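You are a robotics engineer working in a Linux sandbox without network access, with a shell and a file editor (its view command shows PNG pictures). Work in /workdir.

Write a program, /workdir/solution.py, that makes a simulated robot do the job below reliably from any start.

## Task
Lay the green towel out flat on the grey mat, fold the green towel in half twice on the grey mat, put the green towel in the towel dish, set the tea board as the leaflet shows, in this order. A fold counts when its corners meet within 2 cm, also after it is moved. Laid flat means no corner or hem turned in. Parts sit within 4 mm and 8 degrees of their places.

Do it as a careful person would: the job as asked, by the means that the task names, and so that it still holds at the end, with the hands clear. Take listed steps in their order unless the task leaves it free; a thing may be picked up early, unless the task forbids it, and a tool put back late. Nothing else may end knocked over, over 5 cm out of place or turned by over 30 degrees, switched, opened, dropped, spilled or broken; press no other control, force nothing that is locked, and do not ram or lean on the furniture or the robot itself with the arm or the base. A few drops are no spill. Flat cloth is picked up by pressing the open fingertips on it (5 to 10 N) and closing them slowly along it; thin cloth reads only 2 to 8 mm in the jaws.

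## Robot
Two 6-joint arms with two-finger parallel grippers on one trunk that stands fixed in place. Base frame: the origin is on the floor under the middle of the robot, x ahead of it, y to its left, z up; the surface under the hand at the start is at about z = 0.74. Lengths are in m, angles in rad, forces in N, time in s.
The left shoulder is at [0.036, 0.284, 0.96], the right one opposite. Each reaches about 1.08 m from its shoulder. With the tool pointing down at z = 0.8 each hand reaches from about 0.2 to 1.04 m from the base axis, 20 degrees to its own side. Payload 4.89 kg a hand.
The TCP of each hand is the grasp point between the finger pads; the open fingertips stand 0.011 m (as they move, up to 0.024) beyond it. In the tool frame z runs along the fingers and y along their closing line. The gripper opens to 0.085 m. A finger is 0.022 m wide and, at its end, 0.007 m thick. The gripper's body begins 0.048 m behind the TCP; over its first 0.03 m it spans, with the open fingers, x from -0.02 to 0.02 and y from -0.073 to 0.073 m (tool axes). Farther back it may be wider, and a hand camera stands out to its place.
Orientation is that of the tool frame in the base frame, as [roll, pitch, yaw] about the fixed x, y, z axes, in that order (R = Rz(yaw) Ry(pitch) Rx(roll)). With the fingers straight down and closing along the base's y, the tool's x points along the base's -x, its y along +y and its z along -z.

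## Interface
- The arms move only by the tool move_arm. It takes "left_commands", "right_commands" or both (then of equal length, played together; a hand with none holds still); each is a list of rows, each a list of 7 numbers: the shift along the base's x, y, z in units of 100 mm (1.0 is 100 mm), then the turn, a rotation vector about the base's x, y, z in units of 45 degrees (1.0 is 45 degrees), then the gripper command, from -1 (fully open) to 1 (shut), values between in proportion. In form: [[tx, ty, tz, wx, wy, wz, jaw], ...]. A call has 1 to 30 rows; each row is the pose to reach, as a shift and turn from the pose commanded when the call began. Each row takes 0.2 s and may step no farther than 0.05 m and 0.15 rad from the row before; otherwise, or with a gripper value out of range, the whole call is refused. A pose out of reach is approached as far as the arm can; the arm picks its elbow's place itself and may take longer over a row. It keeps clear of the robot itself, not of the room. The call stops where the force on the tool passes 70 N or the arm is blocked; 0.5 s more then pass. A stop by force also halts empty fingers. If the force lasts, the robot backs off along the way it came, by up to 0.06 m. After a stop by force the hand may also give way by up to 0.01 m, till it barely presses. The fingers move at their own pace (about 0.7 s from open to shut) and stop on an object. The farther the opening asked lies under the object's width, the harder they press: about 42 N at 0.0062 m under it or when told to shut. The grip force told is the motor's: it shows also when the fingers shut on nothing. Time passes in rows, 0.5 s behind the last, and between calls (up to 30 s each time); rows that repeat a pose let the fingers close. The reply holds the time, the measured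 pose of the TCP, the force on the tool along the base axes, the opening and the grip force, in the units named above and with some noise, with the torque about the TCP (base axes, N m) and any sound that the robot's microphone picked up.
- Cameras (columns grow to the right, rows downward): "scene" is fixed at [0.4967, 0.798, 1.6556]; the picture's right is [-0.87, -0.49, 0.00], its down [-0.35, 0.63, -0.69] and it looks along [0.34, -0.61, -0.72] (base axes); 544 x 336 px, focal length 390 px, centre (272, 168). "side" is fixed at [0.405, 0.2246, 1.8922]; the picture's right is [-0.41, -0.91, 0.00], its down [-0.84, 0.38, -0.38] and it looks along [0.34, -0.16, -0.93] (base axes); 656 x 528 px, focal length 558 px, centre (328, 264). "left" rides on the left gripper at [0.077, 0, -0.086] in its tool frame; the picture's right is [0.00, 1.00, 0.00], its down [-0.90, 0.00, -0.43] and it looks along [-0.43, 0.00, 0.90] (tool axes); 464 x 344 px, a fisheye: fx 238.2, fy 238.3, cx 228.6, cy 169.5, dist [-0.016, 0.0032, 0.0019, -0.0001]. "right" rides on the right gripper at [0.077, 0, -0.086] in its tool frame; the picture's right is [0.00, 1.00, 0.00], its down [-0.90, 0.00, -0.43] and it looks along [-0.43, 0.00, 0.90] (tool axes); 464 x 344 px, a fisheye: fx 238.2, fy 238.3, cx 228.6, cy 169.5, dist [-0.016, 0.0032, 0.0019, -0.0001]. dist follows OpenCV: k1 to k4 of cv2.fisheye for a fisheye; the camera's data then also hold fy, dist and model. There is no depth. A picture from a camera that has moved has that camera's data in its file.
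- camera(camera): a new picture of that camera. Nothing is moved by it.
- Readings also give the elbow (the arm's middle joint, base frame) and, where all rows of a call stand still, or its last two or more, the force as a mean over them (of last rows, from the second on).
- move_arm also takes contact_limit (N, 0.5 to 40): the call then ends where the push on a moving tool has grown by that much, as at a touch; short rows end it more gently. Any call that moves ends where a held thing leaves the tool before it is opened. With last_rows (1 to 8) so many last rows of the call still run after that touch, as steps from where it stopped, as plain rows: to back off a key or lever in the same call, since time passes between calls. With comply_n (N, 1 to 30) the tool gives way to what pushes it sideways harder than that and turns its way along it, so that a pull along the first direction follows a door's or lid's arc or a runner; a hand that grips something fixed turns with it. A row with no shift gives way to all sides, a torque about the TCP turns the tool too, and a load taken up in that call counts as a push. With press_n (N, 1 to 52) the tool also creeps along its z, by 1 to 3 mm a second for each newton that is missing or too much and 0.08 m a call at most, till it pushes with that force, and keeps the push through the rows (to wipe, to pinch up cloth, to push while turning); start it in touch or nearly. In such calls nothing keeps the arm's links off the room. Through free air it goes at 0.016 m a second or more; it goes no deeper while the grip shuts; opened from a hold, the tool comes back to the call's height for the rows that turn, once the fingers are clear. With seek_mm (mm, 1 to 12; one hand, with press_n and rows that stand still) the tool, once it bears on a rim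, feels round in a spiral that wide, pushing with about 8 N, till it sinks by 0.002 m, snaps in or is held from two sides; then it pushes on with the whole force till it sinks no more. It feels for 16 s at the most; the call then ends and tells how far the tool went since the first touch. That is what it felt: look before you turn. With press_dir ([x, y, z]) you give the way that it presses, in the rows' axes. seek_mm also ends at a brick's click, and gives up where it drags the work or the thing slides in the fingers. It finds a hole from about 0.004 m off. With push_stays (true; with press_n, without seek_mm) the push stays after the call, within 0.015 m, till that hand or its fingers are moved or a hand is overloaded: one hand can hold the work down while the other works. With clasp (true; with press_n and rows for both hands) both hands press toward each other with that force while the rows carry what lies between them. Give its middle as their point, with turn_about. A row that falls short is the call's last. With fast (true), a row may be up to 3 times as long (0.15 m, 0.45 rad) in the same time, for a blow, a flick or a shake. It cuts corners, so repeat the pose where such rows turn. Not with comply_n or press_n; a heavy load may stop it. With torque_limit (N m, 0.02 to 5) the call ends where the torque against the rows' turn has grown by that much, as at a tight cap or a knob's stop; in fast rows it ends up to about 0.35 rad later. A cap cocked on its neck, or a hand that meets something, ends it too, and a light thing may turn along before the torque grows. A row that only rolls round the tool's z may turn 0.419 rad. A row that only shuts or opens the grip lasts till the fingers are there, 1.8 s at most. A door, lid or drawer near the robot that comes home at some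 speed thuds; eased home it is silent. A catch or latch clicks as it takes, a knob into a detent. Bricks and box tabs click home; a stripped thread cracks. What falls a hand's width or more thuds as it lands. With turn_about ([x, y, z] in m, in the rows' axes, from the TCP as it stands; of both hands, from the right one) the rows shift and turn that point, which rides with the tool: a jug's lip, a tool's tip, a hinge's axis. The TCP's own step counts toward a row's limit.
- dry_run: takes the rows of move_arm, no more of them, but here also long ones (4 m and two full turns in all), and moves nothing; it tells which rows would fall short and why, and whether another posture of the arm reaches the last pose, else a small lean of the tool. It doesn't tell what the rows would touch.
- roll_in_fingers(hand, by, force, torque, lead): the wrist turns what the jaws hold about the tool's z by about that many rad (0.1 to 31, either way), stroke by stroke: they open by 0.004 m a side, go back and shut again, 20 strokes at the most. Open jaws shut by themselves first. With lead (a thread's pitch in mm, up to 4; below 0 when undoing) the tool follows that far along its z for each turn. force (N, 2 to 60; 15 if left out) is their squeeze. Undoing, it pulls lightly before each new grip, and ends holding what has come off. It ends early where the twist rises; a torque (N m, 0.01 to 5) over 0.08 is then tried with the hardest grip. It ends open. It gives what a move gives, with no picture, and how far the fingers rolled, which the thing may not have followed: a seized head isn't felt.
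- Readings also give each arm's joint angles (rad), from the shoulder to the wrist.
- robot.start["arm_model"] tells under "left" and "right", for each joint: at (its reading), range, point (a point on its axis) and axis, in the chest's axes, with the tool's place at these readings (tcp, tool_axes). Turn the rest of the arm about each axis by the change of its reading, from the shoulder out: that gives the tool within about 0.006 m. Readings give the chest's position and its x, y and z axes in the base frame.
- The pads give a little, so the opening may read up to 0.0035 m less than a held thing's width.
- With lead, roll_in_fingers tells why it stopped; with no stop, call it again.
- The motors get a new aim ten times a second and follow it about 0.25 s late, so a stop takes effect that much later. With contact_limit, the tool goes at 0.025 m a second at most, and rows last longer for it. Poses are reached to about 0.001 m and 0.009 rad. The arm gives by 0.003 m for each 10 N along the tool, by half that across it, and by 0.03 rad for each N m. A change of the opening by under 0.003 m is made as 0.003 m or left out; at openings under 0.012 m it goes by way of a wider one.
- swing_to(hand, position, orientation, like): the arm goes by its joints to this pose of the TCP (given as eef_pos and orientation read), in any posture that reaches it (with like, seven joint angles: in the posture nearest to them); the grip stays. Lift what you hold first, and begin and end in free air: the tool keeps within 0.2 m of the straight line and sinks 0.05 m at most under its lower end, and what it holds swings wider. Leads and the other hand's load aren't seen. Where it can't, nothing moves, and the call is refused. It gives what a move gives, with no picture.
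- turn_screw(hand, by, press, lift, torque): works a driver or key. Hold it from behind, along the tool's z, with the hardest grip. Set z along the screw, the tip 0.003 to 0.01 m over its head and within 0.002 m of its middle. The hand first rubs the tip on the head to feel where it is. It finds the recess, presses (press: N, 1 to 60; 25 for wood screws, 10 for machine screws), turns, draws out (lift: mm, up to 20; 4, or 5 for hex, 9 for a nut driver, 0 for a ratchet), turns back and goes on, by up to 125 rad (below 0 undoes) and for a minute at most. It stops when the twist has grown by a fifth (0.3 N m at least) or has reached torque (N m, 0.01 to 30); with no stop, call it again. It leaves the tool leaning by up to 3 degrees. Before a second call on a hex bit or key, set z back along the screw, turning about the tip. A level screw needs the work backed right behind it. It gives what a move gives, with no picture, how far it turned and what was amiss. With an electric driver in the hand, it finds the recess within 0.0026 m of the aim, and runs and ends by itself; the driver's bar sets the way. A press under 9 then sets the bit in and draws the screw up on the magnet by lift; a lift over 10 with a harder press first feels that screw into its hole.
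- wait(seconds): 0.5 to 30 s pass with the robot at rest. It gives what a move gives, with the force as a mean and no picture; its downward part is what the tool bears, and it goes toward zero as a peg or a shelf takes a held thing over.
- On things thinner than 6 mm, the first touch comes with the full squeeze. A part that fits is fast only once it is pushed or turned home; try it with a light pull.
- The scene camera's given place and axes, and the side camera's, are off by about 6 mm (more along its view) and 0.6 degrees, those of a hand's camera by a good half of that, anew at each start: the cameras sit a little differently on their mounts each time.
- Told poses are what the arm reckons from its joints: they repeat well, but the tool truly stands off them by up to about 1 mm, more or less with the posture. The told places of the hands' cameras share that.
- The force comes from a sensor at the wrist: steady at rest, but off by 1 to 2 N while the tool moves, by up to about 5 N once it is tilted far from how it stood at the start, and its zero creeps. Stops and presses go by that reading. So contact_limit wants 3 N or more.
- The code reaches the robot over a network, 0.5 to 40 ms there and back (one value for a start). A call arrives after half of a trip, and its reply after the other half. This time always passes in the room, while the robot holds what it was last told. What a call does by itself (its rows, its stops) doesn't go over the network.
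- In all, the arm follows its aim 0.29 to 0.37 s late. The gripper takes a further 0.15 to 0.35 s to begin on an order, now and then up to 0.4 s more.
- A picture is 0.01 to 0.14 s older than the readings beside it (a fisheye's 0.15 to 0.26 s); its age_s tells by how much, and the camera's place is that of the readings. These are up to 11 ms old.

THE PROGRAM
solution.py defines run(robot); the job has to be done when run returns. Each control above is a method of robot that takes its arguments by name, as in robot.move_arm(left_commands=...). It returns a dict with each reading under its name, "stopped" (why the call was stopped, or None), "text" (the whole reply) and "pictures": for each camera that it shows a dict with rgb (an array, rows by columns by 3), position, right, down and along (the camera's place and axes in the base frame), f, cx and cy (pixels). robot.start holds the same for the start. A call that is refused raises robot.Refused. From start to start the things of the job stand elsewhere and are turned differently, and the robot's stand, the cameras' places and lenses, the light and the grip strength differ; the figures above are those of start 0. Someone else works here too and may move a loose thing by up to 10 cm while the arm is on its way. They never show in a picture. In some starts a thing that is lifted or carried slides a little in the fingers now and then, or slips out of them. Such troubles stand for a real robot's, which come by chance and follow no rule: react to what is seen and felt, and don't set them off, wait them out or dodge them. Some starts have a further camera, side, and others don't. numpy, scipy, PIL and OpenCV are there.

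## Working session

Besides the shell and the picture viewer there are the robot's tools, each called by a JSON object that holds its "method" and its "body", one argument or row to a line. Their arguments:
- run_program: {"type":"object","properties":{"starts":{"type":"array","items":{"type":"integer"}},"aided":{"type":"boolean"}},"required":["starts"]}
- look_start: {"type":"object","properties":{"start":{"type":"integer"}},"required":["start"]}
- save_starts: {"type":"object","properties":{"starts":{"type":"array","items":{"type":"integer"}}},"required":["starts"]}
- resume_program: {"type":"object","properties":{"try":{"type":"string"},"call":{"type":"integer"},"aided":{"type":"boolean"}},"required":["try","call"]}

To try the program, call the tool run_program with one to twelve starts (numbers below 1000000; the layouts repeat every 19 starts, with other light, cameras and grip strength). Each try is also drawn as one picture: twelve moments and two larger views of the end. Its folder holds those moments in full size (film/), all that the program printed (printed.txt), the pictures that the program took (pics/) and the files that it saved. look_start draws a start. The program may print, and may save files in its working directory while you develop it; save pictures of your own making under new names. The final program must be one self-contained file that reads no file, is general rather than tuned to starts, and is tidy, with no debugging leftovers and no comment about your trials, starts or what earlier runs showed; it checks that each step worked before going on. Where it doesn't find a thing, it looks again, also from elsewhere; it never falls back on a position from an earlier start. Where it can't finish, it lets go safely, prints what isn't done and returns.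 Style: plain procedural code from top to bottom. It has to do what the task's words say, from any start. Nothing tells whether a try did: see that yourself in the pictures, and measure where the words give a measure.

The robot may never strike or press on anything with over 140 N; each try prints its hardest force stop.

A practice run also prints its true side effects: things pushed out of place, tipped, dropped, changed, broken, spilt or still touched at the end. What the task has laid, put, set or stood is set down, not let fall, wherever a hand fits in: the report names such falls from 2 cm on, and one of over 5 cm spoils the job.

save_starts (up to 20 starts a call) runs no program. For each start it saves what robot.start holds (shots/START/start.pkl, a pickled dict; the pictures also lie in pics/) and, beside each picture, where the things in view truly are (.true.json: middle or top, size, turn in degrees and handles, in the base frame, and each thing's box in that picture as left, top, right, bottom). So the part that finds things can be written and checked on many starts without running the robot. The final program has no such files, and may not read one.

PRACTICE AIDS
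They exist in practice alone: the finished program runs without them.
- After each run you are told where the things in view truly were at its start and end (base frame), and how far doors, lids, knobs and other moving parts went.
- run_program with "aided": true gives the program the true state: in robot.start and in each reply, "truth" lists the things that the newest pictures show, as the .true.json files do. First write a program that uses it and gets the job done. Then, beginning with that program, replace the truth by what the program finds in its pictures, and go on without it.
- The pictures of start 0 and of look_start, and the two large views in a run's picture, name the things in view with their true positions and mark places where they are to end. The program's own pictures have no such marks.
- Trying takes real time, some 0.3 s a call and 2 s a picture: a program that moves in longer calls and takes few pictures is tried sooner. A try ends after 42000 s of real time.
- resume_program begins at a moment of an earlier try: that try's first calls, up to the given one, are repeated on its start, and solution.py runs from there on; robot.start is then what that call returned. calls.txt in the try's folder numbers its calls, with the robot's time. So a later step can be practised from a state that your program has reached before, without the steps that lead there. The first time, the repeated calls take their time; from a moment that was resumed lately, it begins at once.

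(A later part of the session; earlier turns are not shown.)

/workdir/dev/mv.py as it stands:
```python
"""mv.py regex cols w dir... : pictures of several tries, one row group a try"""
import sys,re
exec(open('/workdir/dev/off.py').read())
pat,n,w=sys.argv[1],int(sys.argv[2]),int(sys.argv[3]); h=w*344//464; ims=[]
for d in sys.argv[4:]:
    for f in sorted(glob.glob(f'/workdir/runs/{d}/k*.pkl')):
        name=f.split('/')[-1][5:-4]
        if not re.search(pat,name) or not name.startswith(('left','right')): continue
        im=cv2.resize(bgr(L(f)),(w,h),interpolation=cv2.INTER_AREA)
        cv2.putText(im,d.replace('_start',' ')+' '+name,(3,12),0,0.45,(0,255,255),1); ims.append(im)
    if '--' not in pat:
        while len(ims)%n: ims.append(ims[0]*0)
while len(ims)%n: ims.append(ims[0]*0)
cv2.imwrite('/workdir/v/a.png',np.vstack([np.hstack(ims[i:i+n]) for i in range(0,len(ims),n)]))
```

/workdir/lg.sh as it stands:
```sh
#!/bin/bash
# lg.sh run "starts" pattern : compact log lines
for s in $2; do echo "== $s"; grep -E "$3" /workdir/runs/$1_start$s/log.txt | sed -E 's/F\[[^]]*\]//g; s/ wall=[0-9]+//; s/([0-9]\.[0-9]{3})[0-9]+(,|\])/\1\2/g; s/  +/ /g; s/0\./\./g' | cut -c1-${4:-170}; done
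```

{"method": "resume_program", "body": {
  "try": "038_start16",
  "call": 111,
  "aided": true
}}

```text
start 16: the program ran to its end; ended at 289 s after 29 calls; force stops 0; side effects: none; picture: runs/047_start16/film.png
truly, at the start (base frame, m): green towel middle [0.944, -0.288, 0.76], its own corners [[0.99, -0.205, 0.741], [1.004, -0.342, 0.744], [0.908, -0.29, 0.789], [0.9, -0.186, 0.741]], 29% lying open; grey mat top [0.81, 0.32, 0.741], turned -90.0 degrees; towel dish top [0.885, -0.023, 0.744], turned -90.0 degrees; tea board middle [0.688, 0.002, 0.75], turned -93.0 degrees; clay teapot middle [0.716, -0.183, 0.766], turned -94.0 degrees; tea strainer middle [0.699, -0.319, 0.759], turned -74.0 degrees; teapot lid middle [0.81, -0.329, 0.756], turned -80.0 degrees; tasting cup middle [0.637, -0.153, 0.757], turned -106.0 degrees; tasting cup middle [0.618, -0.231, 0.757], turned 135.0 degrees; tasting cup middle [0.626, -0.334, 0.757], turned -95.0 degrees; leaflet middle [0.57, -0.496, 0.873], turned 0.0 degrees; brown sugar jar middle [0.605, -0.655, 0.807], turned 0.0 degrees; pump collar middle [0.495, -0.68, 0.755], turned 0.0 degrees; syrup stand middle [0.77, -0.7, 0.764], turned 0.0 degrees; towel dish middle [0.885, -0.023, 0.75], turned -90.0 degrees
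truly, at the end (base frame, m): green towel middle [0.688, 0.253, 0.751], its own corners [[0.603, 0.323, 0.748], [0.628, 0.151, 0.744], [0.627, 0.152, 0.742], [0.693, 0.242, 0.742]], 34% lying open; grey mat top [0.81, 0.32, 0.741], turned -90.0 degrees; towel dish top [0.885, -0.023, 0.744], turned -90.0 degrees; tea board middle [0.688, 0.002, 0.75], turned -93.0 degrees; clay teapot middle [0.716, -0.183, 0.766], turned -94.0 degrees; tea strainer middle [0.699, -0.319, 0.759], turned -74.0 degrees; teapot lid middle [0.81, -0.329, 0.756], turned -80.0 degrees; tasting cup middle [0.637, -0.153, 0.757], turned -106.0 degrees; tasting cup middle [0.618, -0.231, 0.757], turned 135.0 degrees; tasting cup middle [0.626, -0.334, 0.757], turned -95.0 degrees; towel dish middle [0.885, -0.023, 0.75], turned -90.0 degrees
```

{"method": "resume_program", "body": {
  "try": "038_start0",
  "call": 115,
  "aided": true
}}

```text
start 0: the program ran to its end; ended at 301 s after 31 calls; force stops 0; side effects: none; picture: runs/048_start0/film.png
truly, at the start (base frame, m): green towel middle [0.973, -0.197, 0.758], its own corners [[0.983, -0.15, 0.741], [1.053, -0.249, 0.766], [0.984, -0.303, 0.741], [0.864, -0.089, 0.741]], 32% lying open; grey mat top [0.81, 0.37, 0.741], turned -90.0 degrees; towel dish top [0.885, 0.027, 0.744], turned -90.0 degrees; tea board middle [0.643, 0.024, 0.75], turned 92.0 degrees; clay teapot middle [0.761, -0.162, 0.766], turned -94.0 degrees; tea strainer middle [0.716, -0.289, 0.759], turned -172.0 degrees; teapot lid middle [0.779, -0.257, 0.756], turned -94.0 degrees; tasting cup middle [0.653, -0.111, 0.757], turned 87.0 degrees; tasting cup middle [0.642, -0.185, 0.757], turned -84.0 degrees; tasting cup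 middle [0.64, -0.26, 0.757], turned -64.0 degrees; leaflet middle [0.57, -0.447, 0.873], turned 0.0 degrees; brown sugar jar middle [0.605, -0.605, 0.807], turned 0.0 degrees; syrup stand middle [0.77, -0.65, 0.764], turned 0.0 degrees; pump collar middle [0.495, -0.63, 0.755], turned 0.0 degrees; honey jar middle [0.935, -0.605, 0.807], turned 0.0 degrees
truly, at the end (base frame, m): green towel middle [0.679, 0.3, 0.749], its own corners [[0.558, 0.349, 0.75], [0.562, 0.325, 0.74], [0.626, 0.184, 0.744], [0.625, 0.191, 0.743]], 36% lying open; grey mat top [0.81, 0.37, 0.741], turned -90.0 degrees; towel dish top [0.885, 0.027, 0.744], turned -90.0 degrees; tea board middle [0.643, 0.024, 0.75], turned 92.0 degrees; clay teapot middle [0.761, -0.162, 0.766], turned -94.0 degrees; tea strainer middle [0.716, -0.289, 0.759], turned -172.0 degrees; teapot lid middle [0.779, -0.257, 0.756], turned -94.0 degrees; tasting cup middle [0.653, -0.111, 0.757], turned 87.0 degrees; tasting cup middle [0.642, -0.185, 0.757], turned -84.0 degrees; tasting cup middle [0.64, -0.26, 0.757], turned -64.0 degrees; towel dish middle [0.885, 0.027, 0.75], turned -90.0 degrees
```

```bash
cd /workdir; rm -f v/a.png; python3 dev/mv.py "two|lifted|carried|_placed|dish$" 7 270 047_start16 048_start0; for r in 047:16 048:0; do ./lg.sh ${r%:*} ${r#*:} "towel (two|lifted|hung|carr|dish )|RESULT|TWO|TROU|flicker|INF| hem" 170 | uniq -w 40; done
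```

```text
== 16
 hem .0008 .0008
RESULT 0 {'l': .002, 'r': .0026}
 towel lifted open .48 own [[.64, .436, .746], [.638, .417, .744], [.628, .146, .746], [.633, .125, .742]] top .785 spread .311 k4
 towel hung open .19 own [[.636, .335, .742], [.515, .147, .701], [.522, .144, .698], [.644, .217, .742]] top .856 spread .227 k5
 towel two open .34 own [[.603, .323, .748], [.628, .151, .744], [.627, .152, .742], [.693, .242, .742]] top .773 spread .174 k6
TWO [.161 .222 .068]
== 0
 hem .001 .008
 hem .008 .0086
RESULT 0 {'l': .001, 'r': .0026}
 towel lifted open .47 own [[.645, .177, .742], [.629, .489, .742], [.631, .475, .746], [.631, .203, .742]] top .786 spread .312 k5
 towel hung open .12 own [[.483, .344, .626], [.482, .32, .628], [.494, .188, .703], [.499, .197, .699]] top .857 spread .174 k6
 towel two open .36 own [[.558, .349, .75], [.562, .325, .74], [.626, .184, .744], [.625, .191, .743]] top .779 spread .179 k7
TWO [.207 .212 .054]
```

View /workdir/v/a.png

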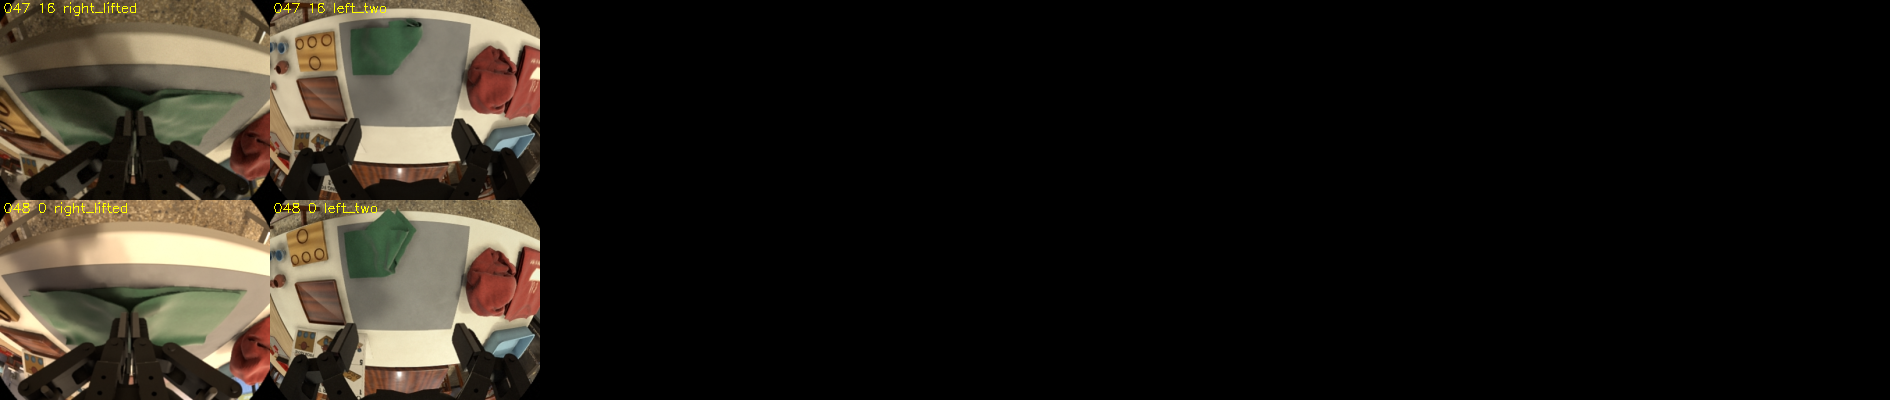

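```bash
cd /workdir && cat mk.sh lg.sh && cat dev/lib.py
```

```text
#!/bin/bash
cd /workdir; cat dev/lib.py dev/see.py dev/dbg.py "$@" > solution.py; python3 -m py_compile solution.py
#!/bin/bash
# lg.sh run "starts" pattern : compact log lines
for s in $2; do echo "== $s"; grep -E "$3" /workdir/runs/$1_start$s/log.txt | sed -E 's/F\[[^]]*\]//g; s/ wall=[0-9]+//; s/([0-9]\.[0-9]{3})[0-9]+(,|\])/\1\2/g; s/  +/ /g; s/0\./\./g' | cut -c1-${4:-170}; done
import re

import numpy as np
import cv2
from scipy import ndimage, optimize
from scipy.spatial.transform import Rotation as Rot

HANDS = ("left", "right")
DOWN = np.diag([-1.0, 1.0, -1.0])
UP = np.array([0.0, 0.0, 1.0])
TOP = 0.741
MAT = 0.42
DISH = 0.205
TOWEL = 0.317
BOARD = (0.176, 0.138)
S = {}


class Trouble(Exception):
    """A step did not go as it should."""


def V(*a):
    return np.array(a, float)


def flat(a):
    return V(np.cos(a), np.sin(a), 0)


def lifted(p, z=0.0):
    return V(p[0], p[1], z)


def angle(v):
    return np.arctan2(v[1], v[0])


def wrap(a):
    return (a + np.pi) % (2 * np.pi) - np.pi


def unit(v):
    v = np.asarray(v, float)
    return v / (np.linalg.norm(v) + 1e-12)


def turn(axis, angle):
    return Rot.from_rotvec(unit(axis) * angle).as_matrix()


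def tool(yaw=0.0, lean=0.0, toward=0.0):
    """Fingers down, turned by yaw, then leaned so that they point toward that heading."""
    return turn([np.sin(toward), -np.cos(toward), 0], lean) @ turn([0, 0, 1], yaw) @ DOWN


def begin(robot):
    S.update(robot=robot, now=robot.start, jaw={}, fix={h: np.zeros(6) for h in HANDS})
    for h in HANDS:
        w = robot.start[h + "_gripper_width"]
        S["jaw"][h] = 0.0 if w < 0.015 else w


def pose(h):
    r = S["now"]
    return np.array(r[h + "_eef_pos"]), Rot.from_euler("xyz", r[h + "_orientation"]).as_matrix()


def note(r):
    S["now"] = r
    return r


def rows_for(h, path):
    p0, R0 = pose(h)
    return [[*((p - p0) / 0.1), *(Rot.from_matrix(R @ R0.T).as_rotvec() / (np.pi / 4)),
             float(np.clip(1 - 2 * w / 0.085, -1, 1))] for p, R, w in path]


def between(h, a, b, t, twist=0.0):
    rv = Rot.from_matrix(b[1] @ a[1].T).as_rotvec()
    return (a[0] + (b[0] - a[0]) * t, Rot.from_rotvec(rv * t).as_matrix() @ a[1] @ turn([0, 0, 1], twist * t),
            a[2] + (b[2] - a[2]) * t)


def unwinding(h, a, b):
    """The whole turn about the tool's z, if any, that keeps the last joint off its stop between two poses."""
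    rolls = [links(h, *between(h, a, b, t)[:2])["roll"] for t in np.linspace(0, 1, 9)]
    return np.unwrap(rolls)[-1] - rolls[-1]


def move(left=None, right=None, step=0.045, spin=0.14, hold=0, **opts):
    """Each hand gets a list of waypoints (p, R, opening); None entries keep the last."""
    goals = {h: g for h, g in (("left", left), ("right", right)) if g is not None}
    goals = {h: (g if isinstance(g, list) else [g]) for h, g in goals.items()}
    last = {h: (*pose(h), S["jaw"][h]) for h in goals}
    paths = {h: [] for h in goals}
    for k in range(max(map(len, goals.values()))):
        nxt, twist, n = {}, {}, 1
        for h, g in goals.items():
            w = tuple(g[min(k, len(g) - 1)]) + (None,) * 3
            nxt[h] = tuple(last[h][i] if w[i] is None else w[i] for i in range(3))
            twist[h] = unwinding(h, last[h], nxt[h])
            turned = between(h, last[h], nxt[h], 0.01, twist[h])[1] @ last[h][1].T
            n = max(n, np.linalg.norm(nxt[h][0] - last[h][0]) / step, 100 * Rot.from_matrix(turned).magnitude() / spin)
        n = int(np.ceil(n))
        for h in goals:
            paths[h] += [between(h, last[h], nxt[h], t, twist[h]) for t in np.arange(1, n + 1) / n]
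        last = nxt
    for h in goals:
        paths[h] += [paths[h][-1]] * hold
    for h in goals:
        for p, R, _ in paths[h]:
            if not feasible(h, p, R, -0.003):
                log("INFEASIBLE", h, p.round(3), {k: np.round(v, 3).tolist() for k, v in links(h, p, R).items() if k not in ("elbow", "across")})
                raise Trouble("a place is out of the " + h + " arm's reach")
    for first in range(0, len(paths[h]), 30):
        rows = {h: paths[h][first:first + 30] for h in goals}
        r = note(S["robot"].move_arm(**{h + "_commands": rows_for(h, rows[h]) for h in goals}, **opts))
        why = r["stopped"] or ""
        row = re.search(r"row (\d+)", why)
        last = (int(row[1]) if row else len(rows[h])) - 1
        S["jaw"].update({h: rows[h][last][2] for h in goals})
        if "left the tool" in why:
            say("flicker")
            return move(**{h: paths[h][first + last:] for h in goals}, step=step, spin=spin, **opts)
        if why and "contact_limit" in opts:
            break
        if why or "out of reach" in r["text"]:
            say("STOPPED")
            raise Trouble(why or "an arm fell short")
    return r


def go(h, *way, **opts):
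    return move(**{h: list(way)}, **opts)


def shot(h, name=""):
    return corrected(S["robot"].camera(camera=h)["pictures"][h], S["fix"][h])


def axes(pic):
    return np.array([pic["right"], pic["down"], pic["along"]], float)


def project(pic, P):
    q = (np.asarray(P, float) - pic["position"]) @ axes(pic).T
    if "dist" not in pic:
        return q[..., :2] / np.maximum(q[..., 2:], 1e-6) * pic["f"] + [pic["cx"], pic["cy"]]
    r = np.hypot(q[..., 0], q[..., 1]) + 1e-12
    t = np.arctan2(r, q[..., 2])
    d = t * (1 + sum(k * t ** (2 * i + 2) for i, k in enumerate(pic["dist"]))) / r
    return q[..., :2] * d[..., None] * [pic["f"], pic["fy"]] + [pic["cx"], pic["cy"]]


def rays(pic, uv):
    m = (np.asarray(uv, float) - [pic["cx"], pic["cy"]]) / [pic["f"], pic.get("fy", pic["f"])]
    if "dist" not in pic:
        q = np.concatenate([m, np.ones_like(m[..., :1])], -1)
    else:
        d = np.linalg.norm(m, axis=-1, keepdims=True) + 1e-12
        t = d
        for _ in range(5):
            t = d / (1 + sum(k * t ** (2 * i + 2) for i, k in enumerate(pic["dist"])))
        q = np.concatenate([m / d * np.sin(t), np.cos(t)], -1)
    q = q @ axes(pic)
    return q / np.linalg.norm(q, axis=-1, keepdims=True)


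def on_plane(pic, uv, z):
    d = rays(pic, uv)
    return pic["position"] + d * ((z - pic["position"][2]) / d[..., 2:])


def links(h, p, R):
    """Elbow, forearm end and wrist centre for a tool pose, the reach to spare and the last joint's turn."""
    model = S["robot"].start["arm_model"][h]
    base = np.array(model["point"][0]) + S["robot"].start["chest position"]
    side = 1.0 if h == "right" else -1.0
    wrist = p - 0.242 * R[:, 2]
    d = wrist - base
    a = np.arctan2(d[1], d[0]) - side * np.arcsin(min(1.0, 0.134 / np.hypot(d[0], d[1])))
    out, across = np.array([np.cos(a), np.sin(a), 0]), np.array([-np.sin(a), np.cos(a), 0])
    u = unit(np.cross(R[:, 2], across))
    end = wrist - 0.1 * u - side * 0.134 * across
    r, z = (end - base) @ out, (end - base)[2]
    far = np.hypot(r, z)
    rise = np.arctan2(z, r) + np.arccos(np.clip((far ** 2 + 0.425 ** 2 - 0.392 ** 2) / (0.85 * far), -1, 1))
    elbow = base + 0.425 * (np.cos(rise) * out + [0, 0, np.sin(rise)])
    bend = np.arctan2(u[2], u @ out) - np.arctan2((end - elbow)[2], (end - elbow) @ out)
    return dict(elbow=elbow, end=end, wrist=wrist, across=side * across, spare=0.817 - far, bend=bend,
                roll=np.arctan2(-R[:, 1] @ u, -R[:, 0] @ u), skew=abs(R[:, 2] @ across))


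def feasible(h, p, R, spare=0.015):
    k = links(h, p, R)
    clear = all(k[j][2] > 0.872 - max(0, 0.565 - k[j][0]) for j in ("end", "wrist"))
    return clear and k["spare"] > spare and k["skew"] < 0.93 and abs(k["roll"]) < 3.03 and k["bend"] < 3.12 - 3 * spare


def width(h):
    return S["now"][h + "_gripper_width"]


def heading(h, p):
    """The direction in which the arm stretches to reach p."""
    base = np.array(S["robot"].start["arm_model"][h]["point"][0]) + S["robot"].start["chest position"]
    d = (p - base)[:2]
    return angle(d) + (1 if h == "left" else -1) * np.arcsin(0.134 / np.linalg.norm(d))


def point(head, lean, roll=0.0):
    """Fingers leaned from straight down toward a heading, then rolled about their own line."""
    return tool(head, lean, head) @ turn(UP, roll)


def upright(h, p, yaw, level=0.62, spare=0.016, least=0.0):
    """Fingers down and turned by yaw; leaned only as far as the reach needs, up to level about their closing line."""
    out = flat(heading(h, p))
    side = flat(yaw) * (1 if flat(yaw) @ out > 0 else -1)
    for k in np.arange(least, 1.2, 0.02):
        R = turn(np.cross(out, UP), max(0, k - level)) @ tool(yaw, min(k, level), angle(side))
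        if links(h, over(p, R, 0.0), R)["spare"] > spare:
            break
    return R


def tip_length(opening):
    """How far the fingertips stand beyond the TCP."""
    return 0.024 - 0.05715 * (1 - np.sqrt(1 - ((opening / 2 - 0.0054) / 0.05715) ** 2))


def fingertips(h):
    p, R = pose(h)
    return p + R[:, 2] * tip_length(min(width(h), 0.085))


def over(p, R, opening):
    """The TCP's place at which the lowest point between the fingertips is at p."""
    return p - R[:, 2] * tip_length(opening) - R[:, 0] * 0.011 * np.clip(-R[2, 0] * 10, -1, 1)


def resting(p, R, opening=0.0):
    """The waypoint that brings the lower fingertip to p's height."""
    return over(p + UP * abs(R[2, 1]) * (opening / 2 + 0.007), R, opening), R, opening


def tips(h, p, yaw, opening=0.0, **leaning):
    """The waypoint that brings the fingertips to p, as upright as the reach allows."""
    return resting(p, upright(h, p, yaw, **leaning), opening)


def at_height(h, z):
    """The waypoint straight over or under the hand at that height, drawn in as far as the reach needs."""
    p, R = pose(h)
    p = lifted(p, z)
    while links(h, p, R)["spare"] < 0.005:
        p = p - 0.004 * flat(heading(h, p))
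    return (p,)


def above(h, z):
    return at_height(h, max(pose(h)[0][2], z))


def wrench(h):
    """The force on the tool, and the torque about the middle between the fingertips."""
    force, torque = (V(*S["now"][h + key]) for key in ("_wrist_force", "_torque"))
    return force, torque - np.cross(fingertips(h) - pose(h)[0], force)
```

```bash
cd /workdir && cat dev/see.py && cat dev/dbg.py
```

```text
def plan_view(pic, centre, half, z, res=0.001):
    """The picture laid onto the plane z: columns run along x and rows along y, from centre - half."""
    ticks = np.arange(-half, half, res)
    X, Y = np.meshgrid(centre[0] + ticks, centre[1] + ticks)
    uv = project(pic, np.stack([X, Y, np.full_like(X, z)], -1)).astype(np.float32)
    return cv2.remap(pic["rgb"].astype(np.float32), uv[..., 0], uv[..., 1], cv2.INTER_LINEAR)


def sample(image, uv):
    """The image's values at these pixel places; zero outside it."""
    at = [uv[..., 1], uv[..., 0]]
    if image.ndim == 2:
        return ndimage.map_coordinates(image.astype(np.float32), at, order=1)
    return np.stack([sample(image[..., k], uv) for k in range(3)], -1)


def balanced(view):
    """Colours relative to the pale table top, which makes up the brightest part of a plan view."""
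    light = view.sum(-1)
    low, high = np.percentile(light[light > 30], [85, 97])
    return view / np.median(view[(light >= low) & (light <= high)], 0)


def find_rectangle(mask, centre, half, res, size, yaws):
    """Middle, yaw and fit (up to 1) of the rectangle of that size that the mask fills best while it leaves its rim free."""
    reach = int((np.hypot(*size) / 2 + 0.02) / res)
    X, Y = np.meshgrid(*[np.arange(-reach, reach + 1) * res] * 2)
    best = (None, 0.0, -1.0)
    for yaw in yaws:
        out = np.maximum(abs(X * np.cos(yaw) + Y * np.sin(yaw)) - size[0] / 2, abs(Y * np.cos(yaw) - X * np.sin(yaw)) - size[1] / 2)
        parts = ((out < 0, 0.5), ((out < 0) & (out > -0.014), 0.5), ((out >= 0) & (out < 0.014), -0.7))
        kernel = sum(part * weight / part.sum() for part, weight in parts)
        _, fit, _, at = cv2.minMaxLoc(cv2.filter2D(mask.astype(np.float32), -1, kernel, borderType=cv2.BORDER_CONSTANT))
        if fit > best[2]:
            best = (V(*(np.array(at) * res + centre[:2] - half), 0), yaw, fit)
    return best


def find_mat(pic, centre):
    r, g, b = np.moveaxis(balanced(plan_view(pic, centre, 0.55, TOP, 0.004)), -1, 0)
    grey = (g > 0.3) & (g < 0.8) & (b > 0.97 * r) & (b < 1.35 * r) & (abs(g - r) < 0.12 * g)
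    middle, yaw, fit = find_rectangle(grey, centre, 0.55, 0.004, (MAT, MAT), np.arange(-0.2, 0.21, 0.04))
    log("mat", middle, yaw, fit)
    return (middle, yaw) if fit > 0.4 else None


def find_dish(pic, centre):
    r, g, b = np.moveaxis(balanced(plan_view(pic, centre, 0.3, TOP + 0.017, 0.002)), -1, 0)
    wood = (r > 1.12 * g) & (r < 2.4 * g) & (b < 1.1 * g) & (g < 0.42)
    middle, yaw, fit = find_rectangle(wood, centre, 0.3, 0.002, (DISH, DISH), np.arange(-0.78, 0.78, 0.03))
    log("dish", middle, yaw, fit)
    return (middle, yaw) if fit > 0.45 else None


def find_board(pic, centre):
    r, g, b = np.moveaxis(balanced(plan_view(pic, centre, 0.3, TOP + 0.017, 0.002)), -1, 0)
    wood = (r > 1.1 * g) & (b < 0.78 * g) & (g > 0.35)
    middle, yaw, fit = find_rectangle(wood, centre, 0.3, 0.002, BOARD, np.arange(0, np.pi, 0.04))
    log("board", middle, yaw, fit)
    return (middle, yaw) if fit > 0.4 else None


def mat_edges(pic, middle, yaw, search):
    """Pixels on the mat's four edges, with the number of the edge that each lies on."""
    found = []
    across = np.arange(-search, search, 0.0005)
    for k in range(4):
        out = flat(yaw + k * np.pi / 2)
        points = (lifted(middle, TOP) + np.linspace(-0.19, 0.19, 40)[:, None, None] * np.cross(UP, out)
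                  + (MAT / 2 + across)[:, None] * out)
        pixels = project(pic, points)
        for uv, rgb in zip(pixels, sample(pic["rgb"], pixels)):
            light = rgb.mean(1)
            dark, pale = rgb[:8].mean(0) + 1, rgb[-8:].mean(0) + 1
            ratio = dark / pale
            if 0.45 < ratio.mean() < 0.8 and np.ptp(ratio) < 0.12 and light.min() > 0.85 * dark.mean() > 30:
                i = np.argmax(ndimage.gaussian_filter1d(light, 3, order=1))
                if 8 < i < len(across) - 9:
                    found.append((*uv[i], k))
    return np.array(found).reshape(-1, 3)


def corrected(pic, fix):
    """The picture with its camera shifted and turned on its mount."""
    right, down, along = Rot.from_rotvec(fix[3:6]).as_matrix() @ axes(pic)
    return dict(pic, position=pic["position"] + fix[:3] @ axes(pic), right=right, down=down, along=along)


def calibrate(pics, middle, yaw):
    """How a hand's camera sits on its mount and where the mat lies, from views of the mat's edges."""
    x = np.r_[np.zeros(6), middle[:2], yaw, MAT / 2]
    for search in (0.022, 0.012):
        edges = [mat_edges(corrected(pic, x), x[6:8], x[8], search) for pic in pics]

        def errors(x):
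            out = [x[:3] / 0.003, x[3:6] / 0.006, [(x[9] - MAT / 2) / 0.001]]
            for pic, e in zip(pics, edges):
                points = on_plane(corrected(pic, x), e[:, :2], TOP)
                normal = np.stack([np.cos(x[8] + e[:, 2] * np.pi / 2), np.sin(x[8] + e[:, 2] * np.pi / 2)], 1)
                far = np.linalg.norm(points - pic["position"], axis=1)
                out.append((((points[:, :2] - x[6:8]) * normal).sum(1) - x[9]) / (0.002 * far))
            return np.concatenate(out)

        x = optimize.least_squares(errors, x, loss="cauchy", x_scale=0.003).x
    log("calibrated", (x[:6] * 1000).round(1), x[6:].round(4), [len(e) for e in edges], np.median(abs(errors(x))).round(2))
    return x[:6], V(x[6], x[7], 0), x[8]


def greenness(rgb):
    r, g, b = np.moveaxis(np.asarray(rgb, np.float32), -1, 0)
    return np.minimum(g - r, g - b) / (g + r + 8)


def towel_mask(pic, centre, half, z):
    """The largest green patch of a plan view."""
    mask = greenness(cv2.GaussianBlur(plan_view(pic, centre, half, z), (0, 0), 1.2)) > 0.015
    labels, count = ndimage.label(ndimage.binary_opening(mask, np.ones((3, 3))))
    sizes = np.bincount(labels.ravel())[1:]
    return ndimage.binary_fill_holes(labels == 1 + np.argmax(sizes)) if count and sizes.max() > 4000 else None


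def outline(pic, centre, z=TOP + 0.002, half=0.36):
    """The towel's outline on the table as points 1 mm apart, anticlockwise."""
    mask = towel_mask(pic, centre, half, z)
    if mask is None:
        return None
    c = cv2.findContours(mask.astype(np.uint8), cv2.RETR_EXTERNAL, cv2.CHAIN_APPROX_NONE)[0][0][:, 0].astype(float)
    if cv2.contourArea(c.astype(np.float32), True) < 0:
        c = c[::-1]
    c = np.mean([np.roll(c, k, 0) for k in range(-2, 3)], 0)
    s = np.r_[0, np.cumsum(np.linalg.norm(np.roll(c, -1, 0) - c, axis=1))]
    c = np.stack([np.interp(np.arange(0, s[-1]), s[:-1], c[:, k], period=s[-1]) for k in (0, 1)], 1)
    return c * 0.001 + np.asarray(centre)[:2] - half


def line(points):
    """Middle and direction (from the first to the last point) of a straight line through the points."""
    m = points.mean(0)
    d = np.linalg.svd(points - m, full_matrices=False)[2][0]
    return m, d * np.sign(d @ (points[-1] - points[0]))


def meet(a, b):
    t = np.linalg.solve(np.c_[a[1], -b[1]], b[0] - a[0])
    return a[0] + a[1] * t[0]


def vertices(rim, arm=45):
    """Outward corners of an outline: place, the directions of both sides away from it, and their angle."""
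    a, b = rim - np.roll(rim, 14, 0), np.roll(rim, -14, 0) - rim
    bend = np.arctan2(a[:, 0] * b[:, 1] - a[:, 1] * b[:, 0], (a * b).sum(1))
    peak = np.max([np.roll(bend, k) for k in range(-14, 15)], 0)
    out = []
    for i in np.flatnonzero((bend == peak) & (bend > 0.5)):
        before, after = (line(rim[(i + k * np.arange(8, arm)) % len(rim)]) for k in (-1, 1))
        opening = np.arccos(np.clip(before[1] @ after[1], -1, 1))
        p = meet(before, after) if 0.3 < opening < 2.6 else rim[i]
        out.append(dict(p=lifted(p), before=lifted(before[1]), after=lifted(after[1]), angle=opening))
    return out


def box(rim):
    """Corners of the rectangle that fits an outline: near right, far right, far left, near left."""
    yaw = np.radians((cv2.minAreaRect((rim * 1000).astype(np.float32))[2] + 45) % 90 - 45)
    sides = []
    for k in range(4):
        out = flat(yaw + (k - 1) * np.pi / 2)[:2]
        depth, along = rim @ out, rim @ [-out[1], out[0]]
        near = (depth > depth.max() - 0.03) & (along > along.min() + 0.025) & (along < along.max() - 0.025)
        sides.append((out * (np.median(depth[near]) if near.any() else depth.max()), V(-out[1], out[0])))
    return np.array([lifted(meet(sides[k - 1], sides[k])) for k in range(4)])


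def extremes(rim):
    """The outline's own four corners, in the order of box."""
    corners = box(rim)
    ahead = angle(corners[1] - corners[0])
    return np.array([lifted(rim[np.argmax(rim @ flat(ahead + (k - 1.5) * np.pi / 2)[:2])]) for k in range(4)])


def hanging_tip(pics, top):
    """The lowest tip of the towel that hangs from top: the lowest part of the space that is green in all views."""
    ticks = np.arange(-0.15, 0.15, 0.004)
    grid = top + np.stack(np.meshgrid(ticks, ticks, -np.arange(0.04, 0.5, 0.004), indexing="ij"), -1)
    solid = np.ones(grid.shape[:3], bool)
    core = solid.copy()
    for pic in pics:
        rgb = cv2.GaussianBlur(pic["rgb"].astype(np.float32), (0, 0), 0.8)
        r, g, b = np.moveaxis(rgb / np.median((rgb + 1) / (rgb[..., 1:2] + 1), (0, 1)), -1, 0)
        faint = np.minimum(2 * g - r - b, 2 * np.minimum(g - r, g - b) + 0.05 * g) > 0.05 * g + 0.25
        sure = ndimage.binary_opening(faint & (2 * g - r - b > 0.25 * g + 1), np.ones((3, 3)))
        faint = ndimage.binary_dilation(ndimage.binary_closing(faint, np.ones((5, 5))), iterations=2)
        core[core] = sample(sure, project(pic, grid[core])) > 0.5
        solid[solid] = sample(faint, project(pic, grid[solid])) > 0.4
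    labels, count = ndimage.label(core, np.ones((3, 3, 3)))
    sizes = np.bincount(labels.ravel())[1:]
    if not count or sizes.max() < 100:
        return None
    core = np.isin(labels, 1 + np.flatnonzero(sizes > 0.1 * sizes.max()))
    points = grid[ndimage.binary_dilation(core, np.ones((3, 3, 3)), 12, solid)]
    low = points[np.argsort(points[:, 2])[:3]].mean(0)
    return lifted(points[(points[:, 2] < low[2] + 0.011) & (np.linalg.norm(points - low, axis=1) < 0.03)].mean(0), low[2])

import pickle as _pk, time as _time
_N = [0]
_T0 = _time.time()
def log(*a):
    with open("log.txt", "a") as f: print(*a, file=f)

def truth(name, r=None):
    r = r or S["now"]
    return [x for x in (r.get("truth") or []) if x["name"] == name]

def shot(cam, name=""):
    r = S["robot"].camera(camera=cam)
    if cam not in r["pictures"]: return
    raw = r["pictures"][cam]
    p = corrected(raw, S["fix"].get(cam, np.zeros(6))); p["truth"] = r.get("truth"); p["tcp"] = {h: pose(h) for h in HANDS}; p["fix"] = S["fix"].get(cam); p["mat"] = S.get("mat")
    _N[0] += 1
    _pk.dump(p, open(f"k{_N[0]:03d}_{cam}_{name}.pkl", "wb"))
    t = truth("green towel", r)
    if t:
        o = S["own"] = np.array(t[0]["own_corners"])
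        log("   towel", name, "open", t[0].get("lies_open"), "own", t[0].get("own_corners"), "top", t[0].get("top_z"), "spread %.3f" % np.linalg.norm(o[:, None] - o, axis=-1).max(), "k%d" % _N[0])
    return p
snap = shot

def say(tag, r=None):
    r = r or S["now"]
    extra = [l for l in r["text"].split("\n") if not l.startswith(("left_", "right_", "time_s", "chest", "stopped")) and "joints allow" not in l]
    log(tag, "t=%.1f" % r["time_s"], "wall=%.0f" % (_time.time() - _T0), (r["stopped"] or "")[:60], *[f"| {h[0]} {r[h+'_eef_pos']} F{r[h+'_wrist_force']} w={r[h+'_gripper_width']}" for h in HANDS], *extra)

def which():
    sig = {0:0.5228,1:0.5703,2:0.6114,3:0.6881,4:0.6177,5:0.5573,6:0.5538,7:0.6676,8:0.5516,9:0.6831,10:0.5944,11:0.6646,12:0.6473,13:0.6341,14:0.5341,15:0.5735,16:0.5489,17:0.6543,18:0.5749}
    return min(sig, key=lambda k: abs(sig[k] - S["robot"].start["left_eef_pos"][0]))
```

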